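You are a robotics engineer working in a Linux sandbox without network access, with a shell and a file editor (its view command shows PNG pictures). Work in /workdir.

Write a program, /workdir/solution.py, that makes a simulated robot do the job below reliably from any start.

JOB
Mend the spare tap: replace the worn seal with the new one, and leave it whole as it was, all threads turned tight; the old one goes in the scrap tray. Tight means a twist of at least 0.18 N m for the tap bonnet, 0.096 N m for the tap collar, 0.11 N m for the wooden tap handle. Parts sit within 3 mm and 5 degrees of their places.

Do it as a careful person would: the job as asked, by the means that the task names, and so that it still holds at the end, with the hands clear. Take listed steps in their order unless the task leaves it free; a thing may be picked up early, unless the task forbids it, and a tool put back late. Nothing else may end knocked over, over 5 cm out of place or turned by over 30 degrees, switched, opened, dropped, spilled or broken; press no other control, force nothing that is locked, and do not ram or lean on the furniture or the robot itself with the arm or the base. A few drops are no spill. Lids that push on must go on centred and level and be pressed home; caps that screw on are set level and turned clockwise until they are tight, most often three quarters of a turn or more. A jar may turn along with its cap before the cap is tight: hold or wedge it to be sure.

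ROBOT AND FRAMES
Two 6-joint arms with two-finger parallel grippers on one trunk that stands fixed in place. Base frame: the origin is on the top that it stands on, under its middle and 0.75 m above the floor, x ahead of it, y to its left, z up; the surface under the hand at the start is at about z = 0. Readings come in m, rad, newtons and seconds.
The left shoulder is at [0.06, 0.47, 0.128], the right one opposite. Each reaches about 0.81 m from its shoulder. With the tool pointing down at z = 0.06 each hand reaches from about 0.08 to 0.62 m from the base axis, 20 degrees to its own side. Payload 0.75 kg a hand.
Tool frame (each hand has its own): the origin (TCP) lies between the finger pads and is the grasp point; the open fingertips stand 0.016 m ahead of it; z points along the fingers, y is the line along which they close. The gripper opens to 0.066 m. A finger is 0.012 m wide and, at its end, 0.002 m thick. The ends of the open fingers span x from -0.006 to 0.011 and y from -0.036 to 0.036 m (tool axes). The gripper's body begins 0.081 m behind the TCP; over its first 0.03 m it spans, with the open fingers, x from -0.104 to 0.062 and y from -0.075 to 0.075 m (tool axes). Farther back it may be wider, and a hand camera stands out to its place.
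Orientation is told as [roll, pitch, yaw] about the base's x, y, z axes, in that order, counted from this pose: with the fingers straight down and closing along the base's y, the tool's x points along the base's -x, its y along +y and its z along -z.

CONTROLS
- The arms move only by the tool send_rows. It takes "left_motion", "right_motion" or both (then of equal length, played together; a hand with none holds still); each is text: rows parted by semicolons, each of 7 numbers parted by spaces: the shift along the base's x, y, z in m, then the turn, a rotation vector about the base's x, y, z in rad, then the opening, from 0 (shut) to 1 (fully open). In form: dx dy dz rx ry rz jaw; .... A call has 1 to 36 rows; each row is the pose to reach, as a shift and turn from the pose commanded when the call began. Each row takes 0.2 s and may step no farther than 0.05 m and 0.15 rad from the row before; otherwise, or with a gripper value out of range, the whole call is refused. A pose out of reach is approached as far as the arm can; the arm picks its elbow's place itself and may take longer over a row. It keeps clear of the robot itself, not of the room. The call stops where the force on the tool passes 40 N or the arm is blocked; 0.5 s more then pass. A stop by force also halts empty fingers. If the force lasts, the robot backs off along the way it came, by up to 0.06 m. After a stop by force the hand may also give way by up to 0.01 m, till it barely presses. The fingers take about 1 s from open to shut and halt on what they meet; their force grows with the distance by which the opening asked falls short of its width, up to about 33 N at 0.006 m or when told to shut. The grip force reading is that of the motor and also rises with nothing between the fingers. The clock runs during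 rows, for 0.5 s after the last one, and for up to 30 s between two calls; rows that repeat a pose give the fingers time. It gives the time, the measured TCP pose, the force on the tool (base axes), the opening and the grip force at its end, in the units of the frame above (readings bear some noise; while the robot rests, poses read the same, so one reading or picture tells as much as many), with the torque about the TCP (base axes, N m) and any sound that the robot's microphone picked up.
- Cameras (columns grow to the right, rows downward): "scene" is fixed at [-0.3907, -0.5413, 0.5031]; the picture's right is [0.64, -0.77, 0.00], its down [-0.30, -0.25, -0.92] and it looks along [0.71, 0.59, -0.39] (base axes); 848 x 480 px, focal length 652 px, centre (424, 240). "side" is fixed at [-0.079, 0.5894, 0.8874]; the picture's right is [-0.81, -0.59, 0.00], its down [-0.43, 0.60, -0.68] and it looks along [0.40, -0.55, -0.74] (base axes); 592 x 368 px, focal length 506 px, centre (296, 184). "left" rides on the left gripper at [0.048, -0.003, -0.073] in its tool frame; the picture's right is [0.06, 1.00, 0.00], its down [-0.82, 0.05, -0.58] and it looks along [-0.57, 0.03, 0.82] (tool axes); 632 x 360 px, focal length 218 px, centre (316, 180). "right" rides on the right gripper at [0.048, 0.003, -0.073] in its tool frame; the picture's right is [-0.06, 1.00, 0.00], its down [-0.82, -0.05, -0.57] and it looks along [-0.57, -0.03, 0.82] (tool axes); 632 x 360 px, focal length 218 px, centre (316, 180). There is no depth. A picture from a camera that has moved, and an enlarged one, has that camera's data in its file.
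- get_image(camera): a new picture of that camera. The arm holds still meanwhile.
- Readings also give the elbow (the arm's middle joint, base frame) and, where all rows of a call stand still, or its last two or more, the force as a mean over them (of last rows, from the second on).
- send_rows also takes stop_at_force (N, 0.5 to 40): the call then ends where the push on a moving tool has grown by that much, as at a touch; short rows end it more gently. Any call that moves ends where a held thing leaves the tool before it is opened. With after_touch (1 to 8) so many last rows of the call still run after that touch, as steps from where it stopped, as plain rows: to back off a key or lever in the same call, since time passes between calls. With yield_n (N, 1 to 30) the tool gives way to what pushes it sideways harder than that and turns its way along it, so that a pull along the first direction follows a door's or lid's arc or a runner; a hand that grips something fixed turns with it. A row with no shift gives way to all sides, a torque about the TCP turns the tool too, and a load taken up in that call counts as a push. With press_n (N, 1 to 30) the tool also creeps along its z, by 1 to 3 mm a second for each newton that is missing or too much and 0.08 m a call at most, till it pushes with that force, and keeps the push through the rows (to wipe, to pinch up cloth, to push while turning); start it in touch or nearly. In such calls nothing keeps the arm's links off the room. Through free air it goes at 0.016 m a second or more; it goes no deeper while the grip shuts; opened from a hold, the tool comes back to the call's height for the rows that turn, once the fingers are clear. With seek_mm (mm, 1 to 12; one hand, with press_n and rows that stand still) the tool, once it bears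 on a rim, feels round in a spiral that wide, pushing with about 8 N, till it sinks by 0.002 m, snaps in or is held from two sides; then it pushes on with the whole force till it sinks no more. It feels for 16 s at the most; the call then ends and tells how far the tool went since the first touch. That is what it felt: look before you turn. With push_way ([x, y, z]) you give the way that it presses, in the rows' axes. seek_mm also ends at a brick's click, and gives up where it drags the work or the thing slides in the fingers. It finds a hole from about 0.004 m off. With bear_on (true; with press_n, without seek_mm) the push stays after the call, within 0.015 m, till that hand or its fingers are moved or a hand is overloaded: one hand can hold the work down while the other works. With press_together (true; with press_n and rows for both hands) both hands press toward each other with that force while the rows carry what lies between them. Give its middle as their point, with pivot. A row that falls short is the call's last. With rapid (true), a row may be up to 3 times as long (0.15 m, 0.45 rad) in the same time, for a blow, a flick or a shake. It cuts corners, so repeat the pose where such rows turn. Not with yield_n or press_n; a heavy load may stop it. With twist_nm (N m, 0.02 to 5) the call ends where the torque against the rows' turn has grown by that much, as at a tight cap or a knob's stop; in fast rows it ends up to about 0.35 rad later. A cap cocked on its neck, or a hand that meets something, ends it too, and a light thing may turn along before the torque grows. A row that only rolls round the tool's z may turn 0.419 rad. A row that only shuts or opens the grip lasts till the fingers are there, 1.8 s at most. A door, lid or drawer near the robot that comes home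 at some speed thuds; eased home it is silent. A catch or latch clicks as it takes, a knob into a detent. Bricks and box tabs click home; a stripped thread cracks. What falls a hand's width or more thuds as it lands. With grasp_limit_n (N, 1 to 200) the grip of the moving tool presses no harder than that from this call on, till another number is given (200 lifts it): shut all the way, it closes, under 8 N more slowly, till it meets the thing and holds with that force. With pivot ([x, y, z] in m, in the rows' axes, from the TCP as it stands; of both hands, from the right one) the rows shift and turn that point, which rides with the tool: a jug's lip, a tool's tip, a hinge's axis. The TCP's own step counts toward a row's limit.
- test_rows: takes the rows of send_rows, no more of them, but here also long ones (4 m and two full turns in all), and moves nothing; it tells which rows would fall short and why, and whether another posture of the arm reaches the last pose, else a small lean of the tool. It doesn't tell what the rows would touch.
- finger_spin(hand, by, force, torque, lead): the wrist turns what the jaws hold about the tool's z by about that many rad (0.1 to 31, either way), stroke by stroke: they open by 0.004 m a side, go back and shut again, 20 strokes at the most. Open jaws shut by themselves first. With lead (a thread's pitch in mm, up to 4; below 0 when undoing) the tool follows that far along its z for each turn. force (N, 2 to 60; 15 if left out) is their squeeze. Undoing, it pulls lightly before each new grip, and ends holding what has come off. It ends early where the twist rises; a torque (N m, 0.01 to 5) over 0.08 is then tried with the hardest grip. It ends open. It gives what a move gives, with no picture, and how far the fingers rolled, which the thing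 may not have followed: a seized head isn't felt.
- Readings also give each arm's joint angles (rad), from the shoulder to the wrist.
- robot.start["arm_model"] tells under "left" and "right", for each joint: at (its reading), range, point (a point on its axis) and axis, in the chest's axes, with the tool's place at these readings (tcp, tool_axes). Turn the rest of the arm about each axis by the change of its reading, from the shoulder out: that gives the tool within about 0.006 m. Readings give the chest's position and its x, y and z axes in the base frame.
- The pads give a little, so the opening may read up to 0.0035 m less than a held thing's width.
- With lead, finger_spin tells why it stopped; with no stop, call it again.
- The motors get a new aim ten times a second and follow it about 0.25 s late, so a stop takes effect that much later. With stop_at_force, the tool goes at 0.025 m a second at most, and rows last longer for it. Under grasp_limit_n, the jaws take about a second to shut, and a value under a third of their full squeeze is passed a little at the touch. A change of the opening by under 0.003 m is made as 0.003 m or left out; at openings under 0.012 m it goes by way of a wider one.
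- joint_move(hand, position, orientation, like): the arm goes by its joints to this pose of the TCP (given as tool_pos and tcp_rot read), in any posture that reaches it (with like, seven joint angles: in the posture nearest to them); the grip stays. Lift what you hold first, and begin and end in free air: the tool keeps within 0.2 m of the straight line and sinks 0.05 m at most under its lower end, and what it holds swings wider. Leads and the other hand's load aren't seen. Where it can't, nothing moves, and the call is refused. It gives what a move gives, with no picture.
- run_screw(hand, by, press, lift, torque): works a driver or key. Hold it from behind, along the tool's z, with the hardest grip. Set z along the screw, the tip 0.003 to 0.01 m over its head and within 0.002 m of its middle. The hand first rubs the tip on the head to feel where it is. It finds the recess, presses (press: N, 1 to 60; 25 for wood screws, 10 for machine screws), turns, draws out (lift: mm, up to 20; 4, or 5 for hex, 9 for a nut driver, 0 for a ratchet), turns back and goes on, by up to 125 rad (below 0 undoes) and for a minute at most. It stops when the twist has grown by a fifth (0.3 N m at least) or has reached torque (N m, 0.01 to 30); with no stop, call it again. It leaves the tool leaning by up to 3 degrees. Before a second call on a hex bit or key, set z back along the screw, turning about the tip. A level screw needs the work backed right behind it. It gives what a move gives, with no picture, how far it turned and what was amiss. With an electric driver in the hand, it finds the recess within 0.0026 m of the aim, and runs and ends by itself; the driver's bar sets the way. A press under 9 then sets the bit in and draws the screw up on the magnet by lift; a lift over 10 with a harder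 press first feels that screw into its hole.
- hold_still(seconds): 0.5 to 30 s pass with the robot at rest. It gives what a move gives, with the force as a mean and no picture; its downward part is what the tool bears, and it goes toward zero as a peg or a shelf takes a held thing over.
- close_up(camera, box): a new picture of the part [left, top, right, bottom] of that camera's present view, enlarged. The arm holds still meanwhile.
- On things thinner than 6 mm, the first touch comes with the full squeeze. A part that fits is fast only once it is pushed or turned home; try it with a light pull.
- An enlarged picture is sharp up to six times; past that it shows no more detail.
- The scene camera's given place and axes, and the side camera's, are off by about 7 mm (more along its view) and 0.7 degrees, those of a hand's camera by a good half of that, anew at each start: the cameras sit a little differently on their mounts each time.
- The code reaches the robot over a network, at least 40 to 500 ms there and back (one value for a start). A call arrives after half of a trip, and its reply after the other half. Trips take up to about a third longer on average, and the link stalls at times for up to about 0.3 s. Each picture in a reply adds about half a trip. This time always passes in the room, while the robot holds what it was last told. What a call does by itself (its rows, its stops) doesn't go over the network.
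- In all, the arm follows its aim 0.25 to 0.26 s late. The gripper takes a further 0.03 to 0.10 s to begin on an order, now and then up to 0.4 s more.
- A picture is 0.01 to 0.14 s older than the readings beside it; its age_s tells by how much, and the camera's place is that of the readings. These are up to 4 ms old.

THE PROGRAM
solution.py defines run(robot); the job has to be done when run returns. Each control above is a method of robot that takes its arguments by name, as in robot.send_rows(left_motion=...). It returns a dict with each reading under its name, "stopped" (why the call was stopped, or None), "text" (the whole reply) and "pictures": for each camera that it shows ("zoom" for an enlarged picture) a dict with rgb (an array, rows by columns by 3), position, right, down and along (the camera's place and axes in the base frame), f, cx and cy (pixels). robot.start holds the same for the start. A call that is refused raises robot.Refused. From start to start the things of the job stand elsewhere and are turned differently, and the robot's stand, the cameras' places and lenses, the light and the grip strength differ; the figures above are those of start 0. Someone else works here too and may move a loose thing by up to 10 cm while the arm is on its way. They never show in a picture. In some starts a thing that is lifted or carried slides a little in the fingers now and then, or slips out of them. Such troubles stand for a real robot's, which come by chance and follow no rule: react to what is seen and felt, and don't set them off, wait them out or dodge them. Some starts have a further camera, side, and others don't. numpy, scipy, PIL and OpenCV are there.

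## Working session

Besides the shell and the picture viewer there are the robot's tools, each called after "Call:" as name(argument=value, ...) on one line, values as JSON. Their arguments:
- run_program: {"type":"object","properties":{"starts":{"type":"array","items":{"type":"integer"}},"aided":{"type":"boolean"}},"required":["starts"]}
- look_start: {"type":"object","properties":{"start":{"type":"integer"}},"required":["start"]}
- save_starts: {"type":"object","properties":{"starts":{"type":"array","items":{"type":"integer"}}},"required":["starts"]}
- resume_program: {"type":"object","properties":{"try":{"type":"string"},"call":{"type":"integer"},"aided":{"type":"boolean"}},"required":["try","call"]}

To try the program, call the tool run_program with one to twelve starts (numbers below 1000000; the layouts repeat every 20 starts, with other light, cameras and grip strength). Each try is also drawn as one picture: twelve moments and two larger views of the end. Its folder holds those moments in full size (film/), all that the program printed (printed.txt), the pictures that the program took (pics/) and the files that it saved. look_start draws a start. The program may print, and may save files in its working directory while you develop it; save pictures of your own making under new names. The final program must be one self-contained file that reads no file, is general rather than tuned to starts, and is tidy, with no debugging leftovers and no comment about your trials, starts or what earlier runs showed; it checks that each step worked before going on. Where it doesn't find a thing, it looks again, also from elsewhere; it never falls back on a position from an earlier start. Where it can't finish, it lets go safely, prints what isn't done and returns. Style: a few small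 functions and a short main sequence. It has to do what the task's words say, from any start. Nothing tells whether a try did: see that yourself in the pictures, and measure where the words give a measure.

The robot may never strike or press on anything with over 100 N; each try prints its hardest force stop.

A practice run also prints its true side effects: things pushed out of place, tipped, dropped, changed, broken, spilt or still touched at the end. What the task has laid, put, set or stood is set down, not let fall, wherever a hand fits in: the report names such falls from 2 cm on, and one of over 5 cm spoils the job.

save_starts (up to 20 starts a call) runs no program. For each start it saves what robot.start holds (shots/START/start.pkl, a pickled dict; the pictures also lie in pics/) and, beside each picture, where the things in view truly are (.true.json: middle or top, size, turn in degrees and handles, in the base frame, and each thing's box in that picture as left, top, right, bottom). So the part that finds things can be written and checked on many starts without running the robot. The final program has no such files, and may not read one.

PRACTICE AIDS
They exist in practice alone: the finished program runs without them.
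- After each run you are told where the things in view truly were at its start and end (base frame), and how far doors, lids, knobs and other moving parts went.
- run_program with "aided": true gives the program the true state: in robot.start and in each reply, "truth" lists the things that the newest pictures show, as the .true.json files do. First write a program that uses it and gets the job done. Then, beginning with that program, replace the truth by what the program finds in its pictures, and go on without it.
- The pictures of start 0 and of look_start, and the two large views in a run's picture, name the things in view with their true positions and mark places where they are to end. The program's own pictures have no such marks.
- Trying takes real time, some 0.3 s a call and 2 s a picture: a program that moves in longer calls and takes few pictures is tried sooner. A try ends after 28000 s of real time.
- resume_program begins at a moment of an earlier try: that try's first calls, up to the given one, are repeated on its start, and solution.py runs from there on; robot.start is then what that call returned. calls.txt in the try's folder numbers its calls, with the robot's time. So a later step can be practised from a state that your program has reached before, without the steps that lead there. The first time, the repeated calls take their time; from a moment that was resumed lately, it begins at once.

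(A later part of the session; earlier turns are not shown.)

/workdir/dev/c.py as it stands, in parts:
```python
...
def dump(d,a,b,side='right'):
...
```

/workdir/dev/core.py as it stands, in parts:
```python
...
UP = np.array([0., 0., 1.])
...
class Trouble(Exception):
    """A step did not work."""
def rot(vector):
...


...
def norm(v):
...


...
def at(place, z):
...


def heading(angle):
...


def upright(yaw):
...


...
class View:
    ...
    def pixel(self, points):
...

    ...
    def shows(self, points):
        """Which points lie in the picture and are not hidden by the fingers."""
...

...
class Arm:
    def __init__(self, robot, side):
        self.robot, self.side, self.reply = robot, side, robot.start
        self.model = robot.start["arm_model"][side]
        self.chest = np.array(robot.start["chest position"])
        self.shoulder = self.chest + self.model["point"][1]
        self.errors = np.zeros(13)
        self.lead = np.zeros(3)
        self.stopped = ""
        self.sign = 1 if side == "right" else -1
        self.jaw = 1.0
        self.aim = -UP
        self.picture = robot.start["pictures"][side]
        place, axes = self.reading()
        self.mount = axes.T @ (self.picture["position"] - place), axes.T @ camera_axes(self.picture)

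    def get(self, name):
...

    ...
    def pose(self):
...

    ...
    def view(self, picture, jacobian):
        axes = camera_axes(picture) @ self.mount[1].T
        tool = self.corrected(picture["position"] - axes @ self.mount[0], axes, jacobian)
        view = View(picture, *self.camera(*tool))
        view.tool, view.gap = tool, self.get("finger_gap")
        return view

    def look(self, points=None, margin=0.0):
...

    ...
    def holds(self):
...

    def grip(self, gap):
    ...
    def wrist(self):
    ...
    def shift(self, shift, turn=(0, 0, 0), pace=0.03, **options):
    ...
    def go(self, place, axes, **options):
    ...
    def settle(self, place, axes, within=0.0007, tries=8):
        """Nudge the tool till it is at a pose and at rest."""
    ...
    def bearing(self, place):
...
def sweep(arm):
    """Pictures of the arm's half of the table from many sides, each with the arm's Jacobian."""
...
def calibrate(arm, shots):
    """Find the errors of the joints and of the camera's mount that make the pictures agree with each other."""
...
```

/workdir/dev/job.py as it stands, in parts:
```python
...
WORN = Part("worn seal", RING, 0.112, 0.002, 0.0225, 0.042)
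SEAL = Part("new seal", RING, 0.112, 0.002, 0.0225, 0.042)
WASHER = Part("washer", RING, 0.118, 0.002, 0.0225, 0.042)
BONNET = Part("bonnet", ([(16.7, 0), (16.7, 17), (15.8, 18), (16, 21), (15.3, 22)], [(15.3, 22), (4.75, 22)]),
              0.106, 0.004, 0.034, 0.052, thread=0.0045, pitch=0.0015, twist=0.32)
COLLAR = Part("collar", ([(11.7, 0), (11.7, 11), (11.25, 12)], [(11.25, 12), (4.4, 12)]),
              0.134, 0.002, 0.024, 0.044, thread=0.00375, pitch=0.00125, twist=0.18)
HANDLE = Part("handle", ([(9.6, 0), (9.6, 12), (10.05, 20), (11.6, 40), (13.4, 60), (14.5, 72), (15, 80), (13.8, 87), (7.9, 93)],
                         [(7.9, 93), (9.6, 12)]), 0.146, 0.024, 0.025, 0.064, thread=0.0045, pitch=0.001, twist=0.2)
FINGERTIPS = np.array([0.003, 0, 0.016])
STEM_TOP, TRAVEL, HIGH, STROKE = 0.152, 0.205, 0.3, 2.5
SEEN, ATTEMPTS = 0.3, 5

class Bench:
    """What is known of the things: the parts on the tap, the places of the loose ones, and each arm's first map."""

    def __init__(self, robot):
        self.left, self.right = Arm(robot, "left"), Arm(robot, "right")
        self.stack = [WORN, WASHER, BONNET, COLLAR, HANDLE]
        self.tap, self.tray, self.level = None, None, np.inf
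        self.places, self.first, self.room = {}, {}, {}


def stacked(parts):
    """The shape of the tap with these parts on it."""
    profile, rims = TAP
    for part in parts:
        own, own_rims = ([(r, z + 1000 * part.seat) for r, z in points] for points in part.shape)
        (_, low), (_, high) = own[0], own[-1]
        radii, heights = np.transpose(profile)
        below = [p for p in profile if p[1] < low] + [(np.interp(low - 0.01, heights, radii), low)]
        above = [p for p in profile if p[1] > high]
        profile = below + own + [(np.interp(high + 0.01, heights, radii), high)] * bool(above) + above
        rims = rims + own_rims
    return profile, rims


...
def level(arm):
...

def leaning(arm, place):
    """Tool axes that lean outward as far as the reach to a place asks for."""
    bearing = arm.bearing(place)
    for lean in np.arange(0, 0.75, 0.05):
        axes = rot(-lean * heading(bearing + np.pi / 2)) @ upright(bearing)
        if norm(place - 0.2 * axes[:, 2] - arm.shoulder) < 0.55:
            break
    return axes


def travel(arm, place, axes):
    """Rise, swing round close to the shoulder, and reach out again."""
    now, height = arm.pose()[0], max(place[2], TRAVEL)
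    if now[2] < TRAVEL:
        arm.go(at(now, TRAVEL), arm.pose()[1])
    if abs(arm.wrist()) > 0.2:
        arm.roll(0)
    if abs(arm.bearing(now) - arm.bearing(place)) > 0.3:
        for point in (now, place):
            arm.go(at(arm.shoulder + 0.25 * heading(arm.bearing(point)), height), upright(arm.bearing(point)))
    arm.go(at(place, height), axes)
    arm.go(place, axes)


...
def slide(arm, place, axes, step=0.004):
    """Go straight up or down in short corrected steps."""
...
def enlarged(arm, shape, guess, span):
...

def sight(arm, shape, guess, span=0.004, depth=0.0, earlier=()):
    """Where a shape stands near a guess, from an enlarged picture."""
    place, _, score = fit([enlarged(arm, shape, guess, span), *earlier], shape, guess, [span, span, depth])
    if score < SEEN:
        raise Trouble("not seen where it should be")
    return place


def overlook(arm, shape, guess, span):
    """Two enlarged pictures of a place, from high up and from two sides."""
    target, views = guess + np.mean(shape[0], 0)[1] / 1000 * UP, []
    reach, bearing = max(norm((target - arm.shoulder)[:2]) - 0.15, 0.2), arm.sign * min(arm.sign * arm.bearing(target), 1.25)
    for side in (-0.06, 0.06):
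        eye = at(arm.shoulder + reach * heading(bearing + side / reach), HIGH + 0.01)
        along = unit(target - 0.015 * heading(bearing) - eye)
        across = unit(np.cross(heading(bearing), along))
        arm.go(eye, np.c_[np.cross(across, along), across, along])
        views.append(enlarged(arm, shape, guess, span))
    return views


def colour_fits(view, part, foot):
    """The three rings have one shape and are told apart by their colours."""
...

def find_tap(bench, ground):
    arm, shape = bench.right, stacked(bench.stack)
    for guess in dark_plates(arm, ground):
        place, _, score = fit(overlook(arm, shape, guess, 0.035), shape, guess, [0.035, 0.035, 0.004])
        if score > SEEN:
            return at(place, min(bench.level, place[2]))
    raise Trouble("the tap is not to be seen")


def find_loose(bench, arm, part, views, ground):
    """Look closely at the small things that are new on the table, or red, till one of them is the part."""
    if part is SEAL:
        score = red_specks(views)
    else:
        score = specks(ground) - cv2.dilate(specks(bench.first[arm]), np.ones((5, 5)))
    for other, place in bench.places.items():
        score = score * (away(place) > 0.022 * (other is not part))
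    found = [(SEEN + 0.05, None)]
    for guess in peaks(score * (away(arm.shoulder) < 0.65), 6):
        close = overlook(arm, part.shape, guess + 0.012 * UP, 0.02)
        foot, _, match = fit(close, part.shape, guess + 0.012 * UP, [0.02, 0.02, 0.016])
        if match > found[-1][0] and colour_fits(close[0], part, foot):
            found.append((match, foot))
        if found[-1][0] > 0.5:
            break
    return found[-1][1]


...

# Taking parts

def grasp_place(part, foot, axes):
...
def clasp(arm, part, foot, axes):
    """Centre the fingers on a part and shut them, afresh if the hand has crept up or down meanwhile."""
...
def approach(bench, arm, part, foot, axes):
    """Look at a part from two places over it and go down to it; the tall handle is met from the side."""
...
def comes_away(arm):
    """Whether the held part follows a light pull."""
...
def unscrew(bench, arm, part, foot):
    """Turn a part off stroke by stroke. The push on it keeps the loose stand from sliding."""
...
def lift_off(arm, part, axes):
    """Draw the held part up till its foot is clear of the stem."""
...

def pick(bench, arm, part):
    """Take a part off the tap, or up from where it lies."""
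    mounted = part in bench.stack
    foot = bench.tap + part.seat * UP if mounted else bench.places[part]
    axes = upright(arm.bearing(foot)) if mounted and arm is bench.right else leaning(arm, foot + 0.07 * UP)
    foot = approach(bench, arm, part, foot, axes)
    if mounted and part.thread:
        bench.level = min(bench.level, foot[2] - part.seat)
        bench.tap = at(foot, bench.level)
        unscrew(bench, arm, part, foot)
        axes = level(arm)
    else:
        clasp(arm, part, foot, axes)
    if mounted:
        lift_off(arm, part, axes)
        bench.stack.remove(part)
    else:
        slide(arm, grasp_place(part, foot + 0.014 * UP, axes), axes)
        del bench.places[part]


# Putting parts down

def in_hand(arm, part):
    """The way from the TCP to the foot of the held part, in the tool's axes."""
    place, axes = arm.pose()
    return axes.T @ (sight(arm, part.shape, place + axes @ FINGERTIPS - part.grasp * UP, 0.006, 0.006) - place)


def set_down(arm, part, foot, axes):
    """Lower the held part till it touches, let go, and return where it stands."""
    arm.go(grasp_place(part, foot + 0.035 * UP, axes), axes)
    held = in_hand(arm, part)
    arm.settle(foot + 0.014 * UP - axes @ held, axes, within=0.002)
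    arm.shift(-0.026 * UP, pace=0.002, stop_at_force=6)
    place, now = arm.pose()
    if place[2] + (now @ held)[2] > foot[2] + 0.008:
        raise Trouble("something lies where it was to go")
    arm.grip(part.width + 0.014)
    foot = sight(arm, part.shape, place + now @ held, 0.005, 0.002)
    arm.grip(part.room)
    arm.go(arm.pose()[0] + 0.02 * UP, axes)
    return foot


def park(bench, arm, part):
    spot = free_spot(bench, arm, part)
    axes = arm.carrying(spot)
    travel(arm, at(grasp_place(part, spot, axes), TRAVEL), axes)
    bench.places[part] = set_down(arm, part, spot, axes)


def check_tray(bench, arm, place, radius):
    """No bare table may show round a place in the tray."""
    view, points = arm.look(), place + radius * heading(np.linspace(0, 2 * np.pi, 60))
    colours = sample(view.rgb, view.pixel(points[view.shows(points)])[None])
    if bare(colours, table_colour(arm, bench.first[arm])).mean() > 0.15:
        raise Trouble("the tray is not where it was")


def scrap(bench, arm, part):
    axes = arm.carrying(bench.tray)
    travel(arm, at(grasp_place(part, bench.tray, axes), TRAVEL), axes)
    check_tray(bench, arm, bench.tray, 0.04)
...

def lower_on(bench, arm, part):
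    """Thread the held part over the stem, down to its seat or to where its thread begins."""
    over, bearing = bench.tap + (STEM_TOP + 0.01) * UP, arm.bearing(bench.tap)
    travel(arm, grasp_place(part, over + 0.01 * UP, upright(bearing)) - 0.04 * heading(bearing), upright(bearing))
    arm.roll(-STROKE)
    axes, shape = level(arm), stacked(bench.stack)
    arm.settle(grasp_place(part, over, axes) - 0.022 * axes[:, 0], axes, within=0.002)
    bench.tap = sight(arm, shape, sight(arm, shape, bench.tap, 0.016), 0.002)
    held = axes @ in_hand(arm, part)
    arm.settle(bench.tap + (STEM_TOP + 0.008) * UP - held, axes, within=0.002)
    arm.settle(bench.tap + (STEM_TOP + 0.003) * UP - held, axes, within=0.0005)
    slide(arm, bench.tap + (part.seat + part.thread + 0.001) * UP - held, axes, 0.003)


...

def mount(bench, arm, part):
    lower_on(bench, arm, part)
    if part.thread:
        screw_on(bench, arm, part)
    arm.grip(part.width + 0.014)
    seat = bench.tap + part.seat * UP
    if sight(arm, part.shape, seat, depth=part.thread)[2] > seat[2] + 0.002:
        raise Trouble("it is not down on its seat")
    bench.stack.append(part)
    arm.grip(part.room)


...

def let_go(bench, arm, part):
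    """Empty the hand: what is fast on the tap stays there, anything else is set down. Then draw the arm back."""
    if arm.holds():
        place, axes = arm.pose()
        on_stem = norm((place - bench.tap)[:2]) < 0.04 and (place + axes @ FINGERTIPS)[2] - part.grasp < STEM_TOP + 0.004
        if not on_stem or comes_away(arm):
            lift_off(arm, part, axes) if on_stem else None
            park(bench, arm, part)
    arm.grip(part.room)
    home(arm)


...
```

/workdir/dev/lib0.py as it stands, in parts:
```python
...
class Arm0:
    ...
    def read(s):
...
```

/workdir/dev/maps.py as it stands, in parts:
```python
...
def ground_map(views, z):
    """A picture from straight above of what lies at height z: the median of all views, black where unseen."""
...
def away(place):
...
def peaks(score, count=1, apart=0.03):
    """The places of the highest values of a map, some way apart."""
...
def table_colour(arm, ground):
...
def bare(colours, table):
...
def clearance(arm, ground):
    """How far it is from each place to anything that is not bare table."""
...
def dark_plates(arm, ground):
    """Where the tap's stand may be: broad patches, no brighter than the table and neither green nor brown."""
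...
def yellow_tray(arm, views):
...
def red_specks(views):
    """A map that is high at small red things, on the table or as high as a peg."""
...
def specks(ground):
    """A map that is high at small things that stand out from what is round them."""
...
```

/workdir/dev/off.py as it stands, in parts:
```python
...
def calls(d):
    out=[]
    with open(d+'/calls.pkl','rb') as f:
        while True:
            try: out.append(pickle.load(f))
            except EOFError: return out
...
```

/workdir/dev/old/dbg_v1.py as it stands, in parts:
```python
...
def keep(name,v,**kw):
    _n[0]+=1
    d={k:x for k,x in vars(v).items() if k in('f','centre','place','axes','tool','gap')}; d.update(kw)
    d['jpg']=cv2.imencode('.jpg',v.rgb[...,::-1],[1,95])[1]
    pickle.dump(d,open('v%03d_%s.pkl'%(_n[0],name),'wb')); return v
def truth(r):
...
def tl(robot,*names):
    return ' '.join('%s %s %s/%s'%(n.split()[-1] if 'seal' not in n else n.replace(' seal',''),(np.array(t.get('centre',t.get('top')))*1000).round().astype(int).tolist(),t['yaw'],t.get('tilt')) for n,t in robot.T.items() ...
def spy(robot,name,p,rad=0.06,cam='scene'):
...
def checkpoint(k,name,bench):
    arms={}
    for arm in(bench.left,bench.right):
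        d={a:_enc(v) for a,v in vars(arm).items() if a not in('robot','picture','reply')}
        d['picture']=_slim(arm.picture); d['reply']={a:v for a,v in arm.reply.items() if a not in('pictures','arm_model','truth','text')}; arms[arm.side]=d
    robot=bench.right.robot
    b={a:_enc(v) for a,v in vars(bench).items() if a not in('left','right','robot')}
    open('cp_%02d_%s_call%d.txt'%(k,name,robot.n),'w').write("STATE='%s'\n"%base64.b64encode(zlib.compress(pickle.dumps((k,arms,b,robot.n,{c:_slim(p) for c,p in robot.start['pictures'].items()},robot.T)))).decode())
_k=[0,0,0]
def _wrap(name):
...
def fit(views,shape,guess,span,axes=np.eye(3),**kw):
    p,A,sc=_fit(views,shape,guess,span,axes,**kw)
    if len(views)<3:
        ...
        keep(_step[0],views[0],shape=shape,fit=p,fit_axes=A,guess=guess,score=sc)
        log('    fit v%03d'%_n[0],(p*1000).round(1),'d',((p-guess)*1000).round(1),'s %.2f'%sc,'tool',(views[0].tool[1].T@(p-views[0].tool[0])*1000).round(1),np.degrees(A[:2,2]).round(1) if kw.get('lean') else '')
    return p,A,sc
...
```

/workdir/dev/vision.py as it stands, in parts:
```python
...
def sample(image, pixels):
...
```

```bash
cd /workdir; python3 - <<'E'
import re
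s=open('dev/job.py').read()
def cut(a,b):
    i=s.index(a); j=s.index(b,i); return s[i:j]
def swap(a,b,new):
    global s
    s=s.replace(cut(a,b),new)
swap('class Bench:','def stacked','''class Worker(Arm):
    """An arm with what it knows of the things, in its own frame. The list of parts on the tap is shared."""

    def __init__(self, robot, side, stack):
        super().__init__(robot, side)
        self.stack, self.places, self.lean = stack, {}, 0.0
        self.tap, self.level, self.tray = None, np.inf, None
        self.first = self.ground = self.red = None


''')
swap('def leaning','def travel','''def tilted(bearing, lean):
    return rot(-lean * heading(bearing + np.pi / 2)) @ upright(bearing)


def lean_for(arm, place):
    """How far the tool has to lean outward to reach a place."""
    for lean in np.arange(0, 0.75, 0.05):
        if norm(place - 0.2 * tilted(arm.bearing(place), lean)[:, 2] - arm.shoulder) < 0.55:
            break
    return lean


''')
swap('def sight','def overlook','''def sight(arm, shape, guess, span=0.004, depth=0.0, lean=0.0, earlier=()):
    """Where a shape stands near a guess, from an enlarged picture."""
    place, _, score = fit([enlarged(arm, shape, guess, span), *earlier], shape, guess, [span, span, depth], lean=lean)
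    if score < SEEN:
        raise Trouble("not seen where it should be")
    return place


''')
swap('def find_tap','# Taking parts','''def find_tap(arm, part):
    """Find the tap, and see whether the part is on it."""
    rest = [other for other in arm.stack if other is not part]
    for guess in [arm.tap] * (arm.tap is not None) + dark_plates(arm, arm.ground):
        views = overlook(arm, stacked(rest + [part]), guess, 0.035)
        place, _, score = max((fit(views, stacked(parts), guess, [0.035, 0.035, 0.005]) for parts in (rest, rest + [part])),
                              key=lambda found: found[2])
        if score > SEEN:
            foot, _, score = fit(views, part.shape, place + (part.seat + part.thread / 2) * UP, [0.002, 0.002, 0.002 + part.thread / 2])
            arm.stack[:] = rest + [part] * bool(score > SEEN and colour_fits(views[0], part, foot))
            return at(place, place[2] if np.isinf(arm.level) else arm.level)
    raise Trouble("the tap is not to be seen")


def find_loose(arm, part):
    """Look closely at the small things that are new on the table, or red, till one of them is the part."""
    score = arm.red if part is SEAL else specks(arm.ground) - cv2.dilate(specks(arm.first), np.ones((5, 5)))
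    for place in arm.places.values():
        score = score * (away(place) > 0.022)
    best, found = SEEN + 0.05, None
    home(arm)
    for guess in peaks(score * (away(arm.shoulder) < 0.65), 6):
        views = overlook(arm, part.shape, guess + 0.012 * UP, 0.02)
        foot, _, match = fit(views, part.shape, guess + 0.012 * UP, [0.02, 0.02, 0.016])
        if match > best and colour_fits(views[0], part, foot):
            best, found = match, foot
        if best > 0.5:
            break
    if found is None:
        raise Trouble("not found")
    return found


def take_stock(arm, part):
    """Map the arm's half of the table, and forget where the part was unless it is on the tap."""
    shots = sweep(arm)
    if arm.first is None:
        calibrate(arm, shots)
    views = [arm.view(*shot) for shot in shots]
    arm.ground, arm.red = ground_map(views, 0.006), red_specks(views)
    if arm.first is None:
        arm.first = arm.ground
    if part is WORN:
        arm.tray = yellow_tray(arm, views)
    arm.places.pop(part, None)
    arm.tap = find_tap(arm, part)


def free_spot(arm, part):
    """A bare place in front of the shoulder. The tall handle stands farther out, clear of the hand's way to the rest."""
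    room = clearance(arm, arm.ground)
    for other, place in arm.places.items():
        room = np.minimum(room, away(place) - 0.09 * (HANDLE in (part, other)))
    wish = arm.shoulder + [0.43 if part is HANDLE else 0.24, 0, 0]
    return peaks(np.minimum(room, 0.07) - 0.1 * away(wish))[0]


''')
swap('def pick','# Putting parts down','''def pick(arm, part):
    """Take a part off the tap, or up from where it lies."""
    mounted = part in arm.stack
    if not mounted and part not in arm.places:
        arm.places[part] = find_loose(arm, part)
    foot = arm.tap + part.seat * UP if mounted else arm.places[part]
    arm.lean = 0.0 if mounted and part is not WORN else lean_for(arm, foot + 0.07 * UP)
    axes = tilted(arm.bearing(foot), arm.lean)
    foot = approach(arm, part, foot, axes)
    if mounted and part.thread:
        arm.level = min(arm.level, foot[2] - part.seat)
        arm.tap = at(foot, arm.level)
        unscrew(arm, part, foot)
        axes = level(arm)
    else:
        foot = clasp(arm, part, foot, axes)
    if mounted:
        lift_off(arm, part, axes)
        arm.stack.remove(part)
    else:
        del arm.places[part]
        slide(arm, grasp_place(part, foot + 0.014 * UP, axes), axes)


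''')
swap('def in_hand','def lower_on','''def in_hand(arm, part):
    """The way from the TCP to the foot of the held part, in the tool's axes."""
    place, axes = arm.pose()
    foot = sight(arm, part.shape, place + axes @ FINGERTIPS - part.grasp * UP, 0.006, 0.006, lean=0.02 * (part is HANDLE))
    return axes.T @ (foot - place)


def touch_down(arm):
    """Lower the hand till a second light push gets it no farther."""
    for _ in range(4):
        height = arm.pose()[0][2]
        arm.shift(-0.026 * UP, pace=0.002, stop_at_force=5)
        if arm.pose()[0][2] > height - 0.0015:
            return


def set_down(arm, part, foot):
    """Put the held part down level from over a place, and return where it stands."""
    axes = tilted(arm.bearing(foot), arm.lean)
    arm.go(grasp_place(part, foot + 0.04 * UP, axes), axes)
    held = in_hand(arm, part)
    arm.settle(foot + 0.012 * UP - axes @ held, axes, within=0.002)
    touch_down(arm)
    place, now = arm.pose()
    if place[2] + (now @ held)[2] > foot[2] + 0.008:
        raise Trouble("something lies where it was to go")
    arm.grip(part.width + 0.014)
    foot = sight(arm, part.shape, place + now @ held, 0.005, 0.002)
    arm.grip(part.room)
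    return foot


def park(arm, part):
    spot = free_spot(arm, part)
    travel(arm, at(spot, TRAVEL), tilted(arm.bearing(spot), arm.lean))
    arm.places[part] = set_down(arm, part, spot)


def check_tray(arm, place, radius):
    """From over a place in the tray, no bare table may show round it."""
    travel(arm, at(place, TRAVEL), upright(arm.bearing(place)))
    view, points = arm.look(), place + radius * heading(np.linspace(0, 2 * np.pi, 60))
    colours = sample(view.rgb, view.pixel(points)[None])[0]
    if (bare(colours, table_colour(arm, arm.ground)) & view.shows(points)).mean() > 0.1:
        raise Trouble("the tray is not where it was")


def scrap(arm, part):
    check_tray(arm, arm.tray, 0.04)
    check_tray(arm, set_down(arm, part, arm.tray), 0.02)


''')
s=s.replace('''def mount(bench, arm, part):
''','''def mount(bench, arm, part):
    if arm.lean:
        park(arm, part)
        pick(arm, part)
''')
s=s[:s.index('def let_go')]+'''def let_go(arm, part):
    """Empty the hand: what is fast on the tap stays there, anything else is set down. Then draw the arm back."""
    if arm.holds():
        place, axes = arm.pose()
        if norm((place - arm.tap)[:2]) > 0.04 or (place + axes @ FINGERTIPS)[2] - part.grasp > STEM_TOP + 0.004:
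            park(arm, part)
        elif comes_away(arm):
            lift_off(arm, part, axes)
            park(arm, part)
    arm.grip(part.room)
    home(arm)


def persist(arm, step, part):
    """Carry a step out; if it goes wrong, empty the hand, see where everything is now, and begin it again."""
    for attempt in range(ATTEMPTS):
        try:
            if attempt:
                let_go(arm, part)
            if attempt or arm.first is None:
                take_stock(arm, part)
            pick(arm, part)
            return step(arm, part)
        except (Trouble, arm.robot.Refused) as trouble:
            print(f"{part.name}: {trouble}")
    raise Trouble("gave up")


def run(robot):
    stack = [WORN, WASHER, BONNET, COLLAR, HANDLE]
    left, right = Worker(robot, "left", stack), Worker(robot, "right", stack)
    try:
        home(left)
        home(right)
        for part in (HANDLE, COLLAR, BONNET, WASHER):
            persist(right, park, part)
        home(right)
        left.tap = right.tap
        persist(left, scrap, WORN)
        home(left)
        for part in (SEAL, WASHER, BONNET, COLLAR, HANDLE):
            persist(right, mount, part)
        home(right)
    except Trouble as trouble:
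        print("Not done:", trouble)
'''
s=s.replace('bench, arm','arm').replace('bench.','arm.')
open('dev/job.py','w').write(s)
E
grep -n bench dev/job.py
cat > dev/dbg.py <<'E'


import pickle, time, base64, zlib, traceback, sys
np.set_printoptions(precision=4, suppress=True, linewidth=200)
def log(*a):
    with open('log.txt','a') as f: _print(*a,file=f)
_print=print
def print(*a): log('!!',*a,'#%d'%_R[0].n); _print(*a)
_n=[0]; _step=['']; STATE=None; STOP=None; FAULT=None; _R=[None]; _W={}
def keep(name,v,**kw):
    _n[0]+=1
    d={k:x for k,x in vars(v).items() if k in('f','centre','place','axes','tool','gap')}; d.update(kw)
    d['jpg']=cv2.imencode('.jpg',v.rgb[...,::-1],[1,93])[1]
    pickle.dump(d,open('v%03d_%s.pkl'%(_n[0],name),'wb')); return v
def truth(r):
    return {t['name']:t for t in r.get('truth',[])}
def tl(robot,*names):
    return ' '.join('%s %s %s/%s'%(n.split()[-1] if 'seal' not in n else n.replace(' seal',''),(np.array(t.get('centre',t.get('top')))*1000).round().astype(int).tolist(),t['yaw'],t.get('tilt')) for n,t in robot.T.items() if any(n.endswith(k) for k in names))
def who():
    f,out=sys._getframe(2),[]
    while f and f.f_code.co_name!='persist':
        if f.f_code.co_name not in('shift','go','nudge','<genexpr>','sight','g'): out.append(f.f_code.co_name)
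        f=f.f_back
    return '<'.join(out[:3])
_send=Arm.send
def send(arm,rows,**kw):
    w=who()
    if FAULT: FAULT(arm,w,rows)
    try: _send(arm,rows,**kw)
    finally:
        p,R=arm.pose()
        log(' .',w,'#%d'%arm.robot.n,'p',(p*1000).round(1),'t',np.degrees(R[:2,2]).round(1),'gap %.1f'%(arm.get('finger_gap')*1000),'F',arm.get('force'),'T',arm.get('torque')[2],'q6 %.2f'%arm.wrist(),arm.stopped[:70],*[l[:60] for l in arm.reply['text'].split('\n') if 'heard' in l or 'out of reach' in l])
Arm.send=send
class Proxy:
    def __init__(s,robot,n=0): s._r,s.n,s.start,s.Refused=robot,n,robot.start,robot.Refused; s.T=truth(robot.start)
    def __getattr__(s,k):
        def f(**kw):
            s.n+=1; r=getattr(s._r,k)(**kw); s.T.update(truth(r)); s.clock=r.get('clock',0)
            with open('calls.pkl','ab') as f: pickle.dump((s.n,k,kw,{a:b for a,b in r.items() if a!='pictures'}),f)
            return r
        return f
PARTS={p.name:p for p in(WORN,SEAL,WASHER,BONNET,COLLAR,HANDLE)}
def _slim(p): return dict(p,rgb=np.zeros((*p['rgb'].shape[:2],0),np.uint8))
def _enc(v):
    if isinstance(v,Part): return ('PART',v.name)
    if isinstance(v,np.ndarray) and v.ndim==3 and v.size>1e5: return ('IMG',cv2.imencode('.jpg',v,[1,92])[1])
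    if isinstance(v,np.ndarray) and v.ndim==2 and v.size>1e5: return ('RED',np.clip(v,0,255).astype(np.uint8))
    if isinstance(v,list): return [_enc(x) for x in v]
    if isinstance(v,dict): return {_enc(k):_enc(x) for k,x in v.items()}
    return v
def _dec(v):
    if isinstance(v,tuple) and len(v)==2 and isinstance(v[0],str): return PARTS[v[1]] if v[0]=='PART' else cv2.imdecode(v[1],1) if v[0]=='IMG' else v[1].astype(np.float32)
    if isinstance(v,list): return [_dec(x) for x in v]
    if isinstance(v,dict): return {_dec(k):_dec(x) for k,x in v.items()}
    return v
def checkpoint(k,name,attempt):
    arms={}
    for arm in _W.values():
        d={a:_enc(v) for a,v in vars(arm).items() if a not in('robot','picture','reply')}
        d['picture']=_slim(arm.picture); d['reply']={a:v for a,v in arm.reply.items() if a not in('pictures','arm_model','truth','text')}; arms[arm.side]=d
    robot=_R[0]
    open('cp_%02d%s_%s_call%d.txt'%(k,'r'*attempt,name,robot.n),'w').write("STATE='%s'\n"%base64.b64encode(zlib.compress(pickle.dumps((k,attempt,arms,robot.n,{c:_slim(p) for c,p in robot.start['pictures'].items()},robot.T)))).decode())
_k=[0,0,0]
_persist,_home,_let_go,_pick=persist,home,let_go,pick
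def home(arm):
    if _k[0]>=_k[1]: _home(arm)
def let_go(arm,part):
    checkpoint(_k[0],_step[0],1); _let_go(arm,part)
def pick(arm,part):
    if _k[2]: _k[2]=0; raise Trouble('resumed')
    _pick(arm,part); log('   picked',tl(arm.robot,'stand',part.name.split()[-1]))
def persist(arm,step,part):
    _k[0]+=1
    if _k[0]<_k[1]: return
    _step[0]=step.__name__+'_'+part.name.split()[-1]
    if _step[0]==STOP: raise SystemExit
    checkpoint(_k[0],_step[0],0)
    log('==',_step[0],'call',arm.robot.n,'t',arm.reply['clock'])
    try: _persist(arm,step,part)
    finally: log('   truth',tl(arm.robot,'stand',part.name.split()[-1]))
_fit=fit
def fit(views,shape,guess,span,axes=np.eye(3),**kw):
    p,A,sc=_fit(views,shape,guess,span,axes,**kw)
    w=who()
    if len(views)<3:
        if len(views)>1: keep(_step[0],views[1],shape=shape,fit=p,fit_axes=A,guess=guess,score=sc,who=w,span=span)
        keep(_step[0],views[0],shape=shape,fit=p,fit_axes=A,guess=guess,score=sc,who=w,span=span)
        log('    fit v%03d'%_n[0],w.split('<')[0],(p*1000).round(1),'d',((p-guess)*1000).round(1),'s %.2f'%sc,'tool',(views[0].tool[1].T@(p-views[0].tool[0])*1000).round(1),np.degrees(A[:2,2]).round(1) if np.any(kw.get('lean',0)) else '')
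    return p,A,sc
_take_stock=take_stock
def take_stock(arm,part):
    try: _take_stock(arm,part)
    finally: cv2.imwrite('map%d_%s.png'%(arm.robot.n,arm.side),arm.ground[...,::-1]); log('   stock',[p.name for p in arm.stack],arm.tap,arm.tray)
_Worker=Worker
def Worker(robot,side,stack):
    if not STATE: arm=_Worker(robot,side,stack)
    else:
        k,attempt,arms,robot.n,cams,robot.T=pickle.loads(zlib.decompress(base64.b64decode(STATE)))
        robot.start=dict(robot.start,pictures=cams); _k[1]=k; _k[2]=attempt
        arm=_Worker.__new__(_Worker); vars(arm).update(_dec(arms[side])); arm.robot=robot; stack[:]=arm.stack; arm.stack=stack
    _W[side]=arm; return arm
_run=run
def run(robot):
    _R[0]=Proxy(robot)
    try: _run(_R[0]); log('== end',_R[0].n)
    except SystemExit: print('stopped')
    except Exception: log(traceback.format_exc()); print(traceback.format_exc()[-400:])
E
cat > dev/build.sh <<'E'
#!/bin/bash
# build.sh [checkpoint file or -] [stop step] [extra py file]
cd /workdir; (cat dev/core.py dev/vision.py dev/maps.py dev/job.py dev/dbg.py; [ -f "$1" ] && cat $1; [ -n "$2" ] && echo "STOP='$2'"; [ -f "$3" ] && cat $3) > solution.py; python3 -c "import solution"
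E
dev/build.sh - mount_washer; python3 -m pyflakes solution.py 2>/dev/null | head
```

```text
(no output)
```

Call:
run_program(starts=[4,11,14], aided=true)

```text
start 4: the program ran to its end; ended at 753 s after 527 calls; force stops 0; side effects: none; picture: runs/025_start4/film.png
truly, at the start (base frame, m): spare tap stand middle [0.167, -0.066, 0.076], turned -55.0 degrees; new seal middle [0.095, -0.314, 0.027], turned -102.0 degrees; tap bonnet middle [0.167, -0.066, 0.117], turned -55.0 degrees; tap collar middle [0.167, -0.066, 0.14], turned -55.0 degrees; wooden tap handle middle [0.167, -0.066, 0.193], turned -55.0 degrees; tap scrap top [0.131, 0.139, 0.004], turned -86.0 degrees; spare tap leaflet middle [0.393, -0.054, 0.133], turned -88.0 degrees; scrap tray middle [0.131, 0.139, 0.013], turned -86.0 degrees; seal board middle [0.095, -0.314, 0.017], turned -102.0 degrees
truly, at the end (base frame, m): spare tap stand middle [0.167, -0.066, 0.076], turned -55.0 degrees; new seal middle [0.167, -0.066, 0.115], turned 36.0 degrees; friction washer middle [0.262, -0.417, 0.003], turned -116.0 degrees; tap bonnet middle [0.331, -0.42, 0.011], turned 154.0 degrees; tap collar middle [0.294, -0.478, 0.006], turned 142.0 degrees; wooden tap handle middle [0.482, -0.481, 0.047], turned -10.0 degrees; worn seal middle [0.131, 0.13, 0.007], turned -53.0 degrees; tap scrap top [0.132, 0.139, 0.004], turned -86.0 degrees; spare tap leaflet middle [0.393, -0.054, 0.133], turned -88.0 degrees; scrap tray middle [0.132, 0.139, 0.013], turned -86.0 degrees; seal board middle [0.095, -0.313, 0.017], turned -102.0 degrees
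stopped

start 11: the program ran to its end; ended at 600 s after 501 calls; force stops 0; side effects: none; picture: runs/025_start11/film.png
truly, at the start (base frame, m): spare tap stand middle [0.149, -0.143, 0.076], turned -93.0 degrees; new seal middle [0.161, -0.322, 0.027], turned -63.0 degrees; tap bonnet middle [0.149, -0.143, 0.117], turned -93.0 degrees; tap collar middle [0.149, -0.143, 0.14], turned -93.0 degrees; wooden tap handle middle [0.149, -0.143, 0.193], turned -93.0 degrees; tap scrap top [0.248, 0.179, 0.004], turned -106.0 degrees; seal board middle [0.161, -0.322, 0.017], turned -63.0 degrees; spare tap leaflet middle [0.492, -0.091, 0.133], turned -83.0 degrees; scrap tray middle [0.248, 0.179, 0.013], turned -106.0 degrees
truly, at the end (base frame, m): spare tap stand middle [0.149, -0.143, 0.076], turned -93.0 degrees; new seal middle [0.149, -0.144, 0.115], turned 100.0 degrees; friction washer middle [0.269, -0.528, 0.003], turned 170.0 degrees; tap bonnet middle [0.344, -0.521, 0.011], turned 98.0 degrees; tap collar middle [0.301, -0.465, 0.006], turned 109.0 degrees; wooden tap handle middle [0.492, -0.463, 0.047], turned -55.0 degrees; worn seal middle [0.247, 0.18, 0.007], turned -55.0 degrees; tap scrap top [0.243, 0.177, 0.004], turned -103.0 degrees; seal board middle [0.161, -0.321, 0.017], turned -63.0 degrees; spare tap leaflet middle [0.492, -0.091, 0.133], turned -83.0 degrees; scrap tray middle [0.243, 0.177, 0.013], turned -103.0 degrees
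stopped

start 14: the program ran to its end; ended at 675 s after 562 calls; force stops 0; side effects: none; picture: runs/025_start14/film.png
truly, at the start (base frame, m): spare tap stand middle [0.325, -0.018, 0.076], turned -145.0 degrees; new seal middle [0.298, -0.221, 0.027], turned -76.0 degrees; tap bonnet middle [0.325, -0.018, 0.117], turned -145.0 degrees; tap collar middle [0.325, -0.018, 0.14], turned -145.0 degrees; wooden tap handle middle [0.325, -0.018, 0.193], turned -145.0 degrees; tap scrap top [0.306, 0.22, 0.004], turned -106.0 degrees; scrap tray middle [0.306, 0.22, 0.013], turned -106.0 degrees; seal board middle [0.298, -0.221, 0.017], turned -76.0 degrees; spare tap leaflet middle [0.593, -0.049, 0.133], turned -82.0 degrees
truly, at the end (base frame, m): spare tap stand middle [0.325, -0.018, 0.076], turned -145.0 degrees; new seal middle [0.298, -0.221, 0.027], turned -76.0 degrees; friction washer middle [0.23, -0.434, 0.003], turned 165.0 degrees; tap bonnet middle [0.239, -0.515, 0.011], turned 58.0 degrees; tap collar middle [0.292, -0.469, 0.006], turned 72.0 degrees; wooden tap handle middle [0.48, -0.47, 0.047], turned -79.0 degrees; worn seal middle [0.324, -0.018, 0.115], turned -147.0 degrees; tap scrap top [0.306, 0.22, 0.004], turned -106.0 degrees; spare tap leaflet middle [0.593, -0.049, 0.133], turned -82.0 degrees; scrap tray middle [0.306, 0.22, 0.013], turned -106.0 degrees; seal board middle [0.298, -0.221, 0.017], turned -76.0 degrees
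worn seal: not seen where it should be
worn seal: not seen where it should be
worn seal: not seen where it should be
worn seal: not seen where it should be
worn seal: not seen where it should be
Not done: gave up
```

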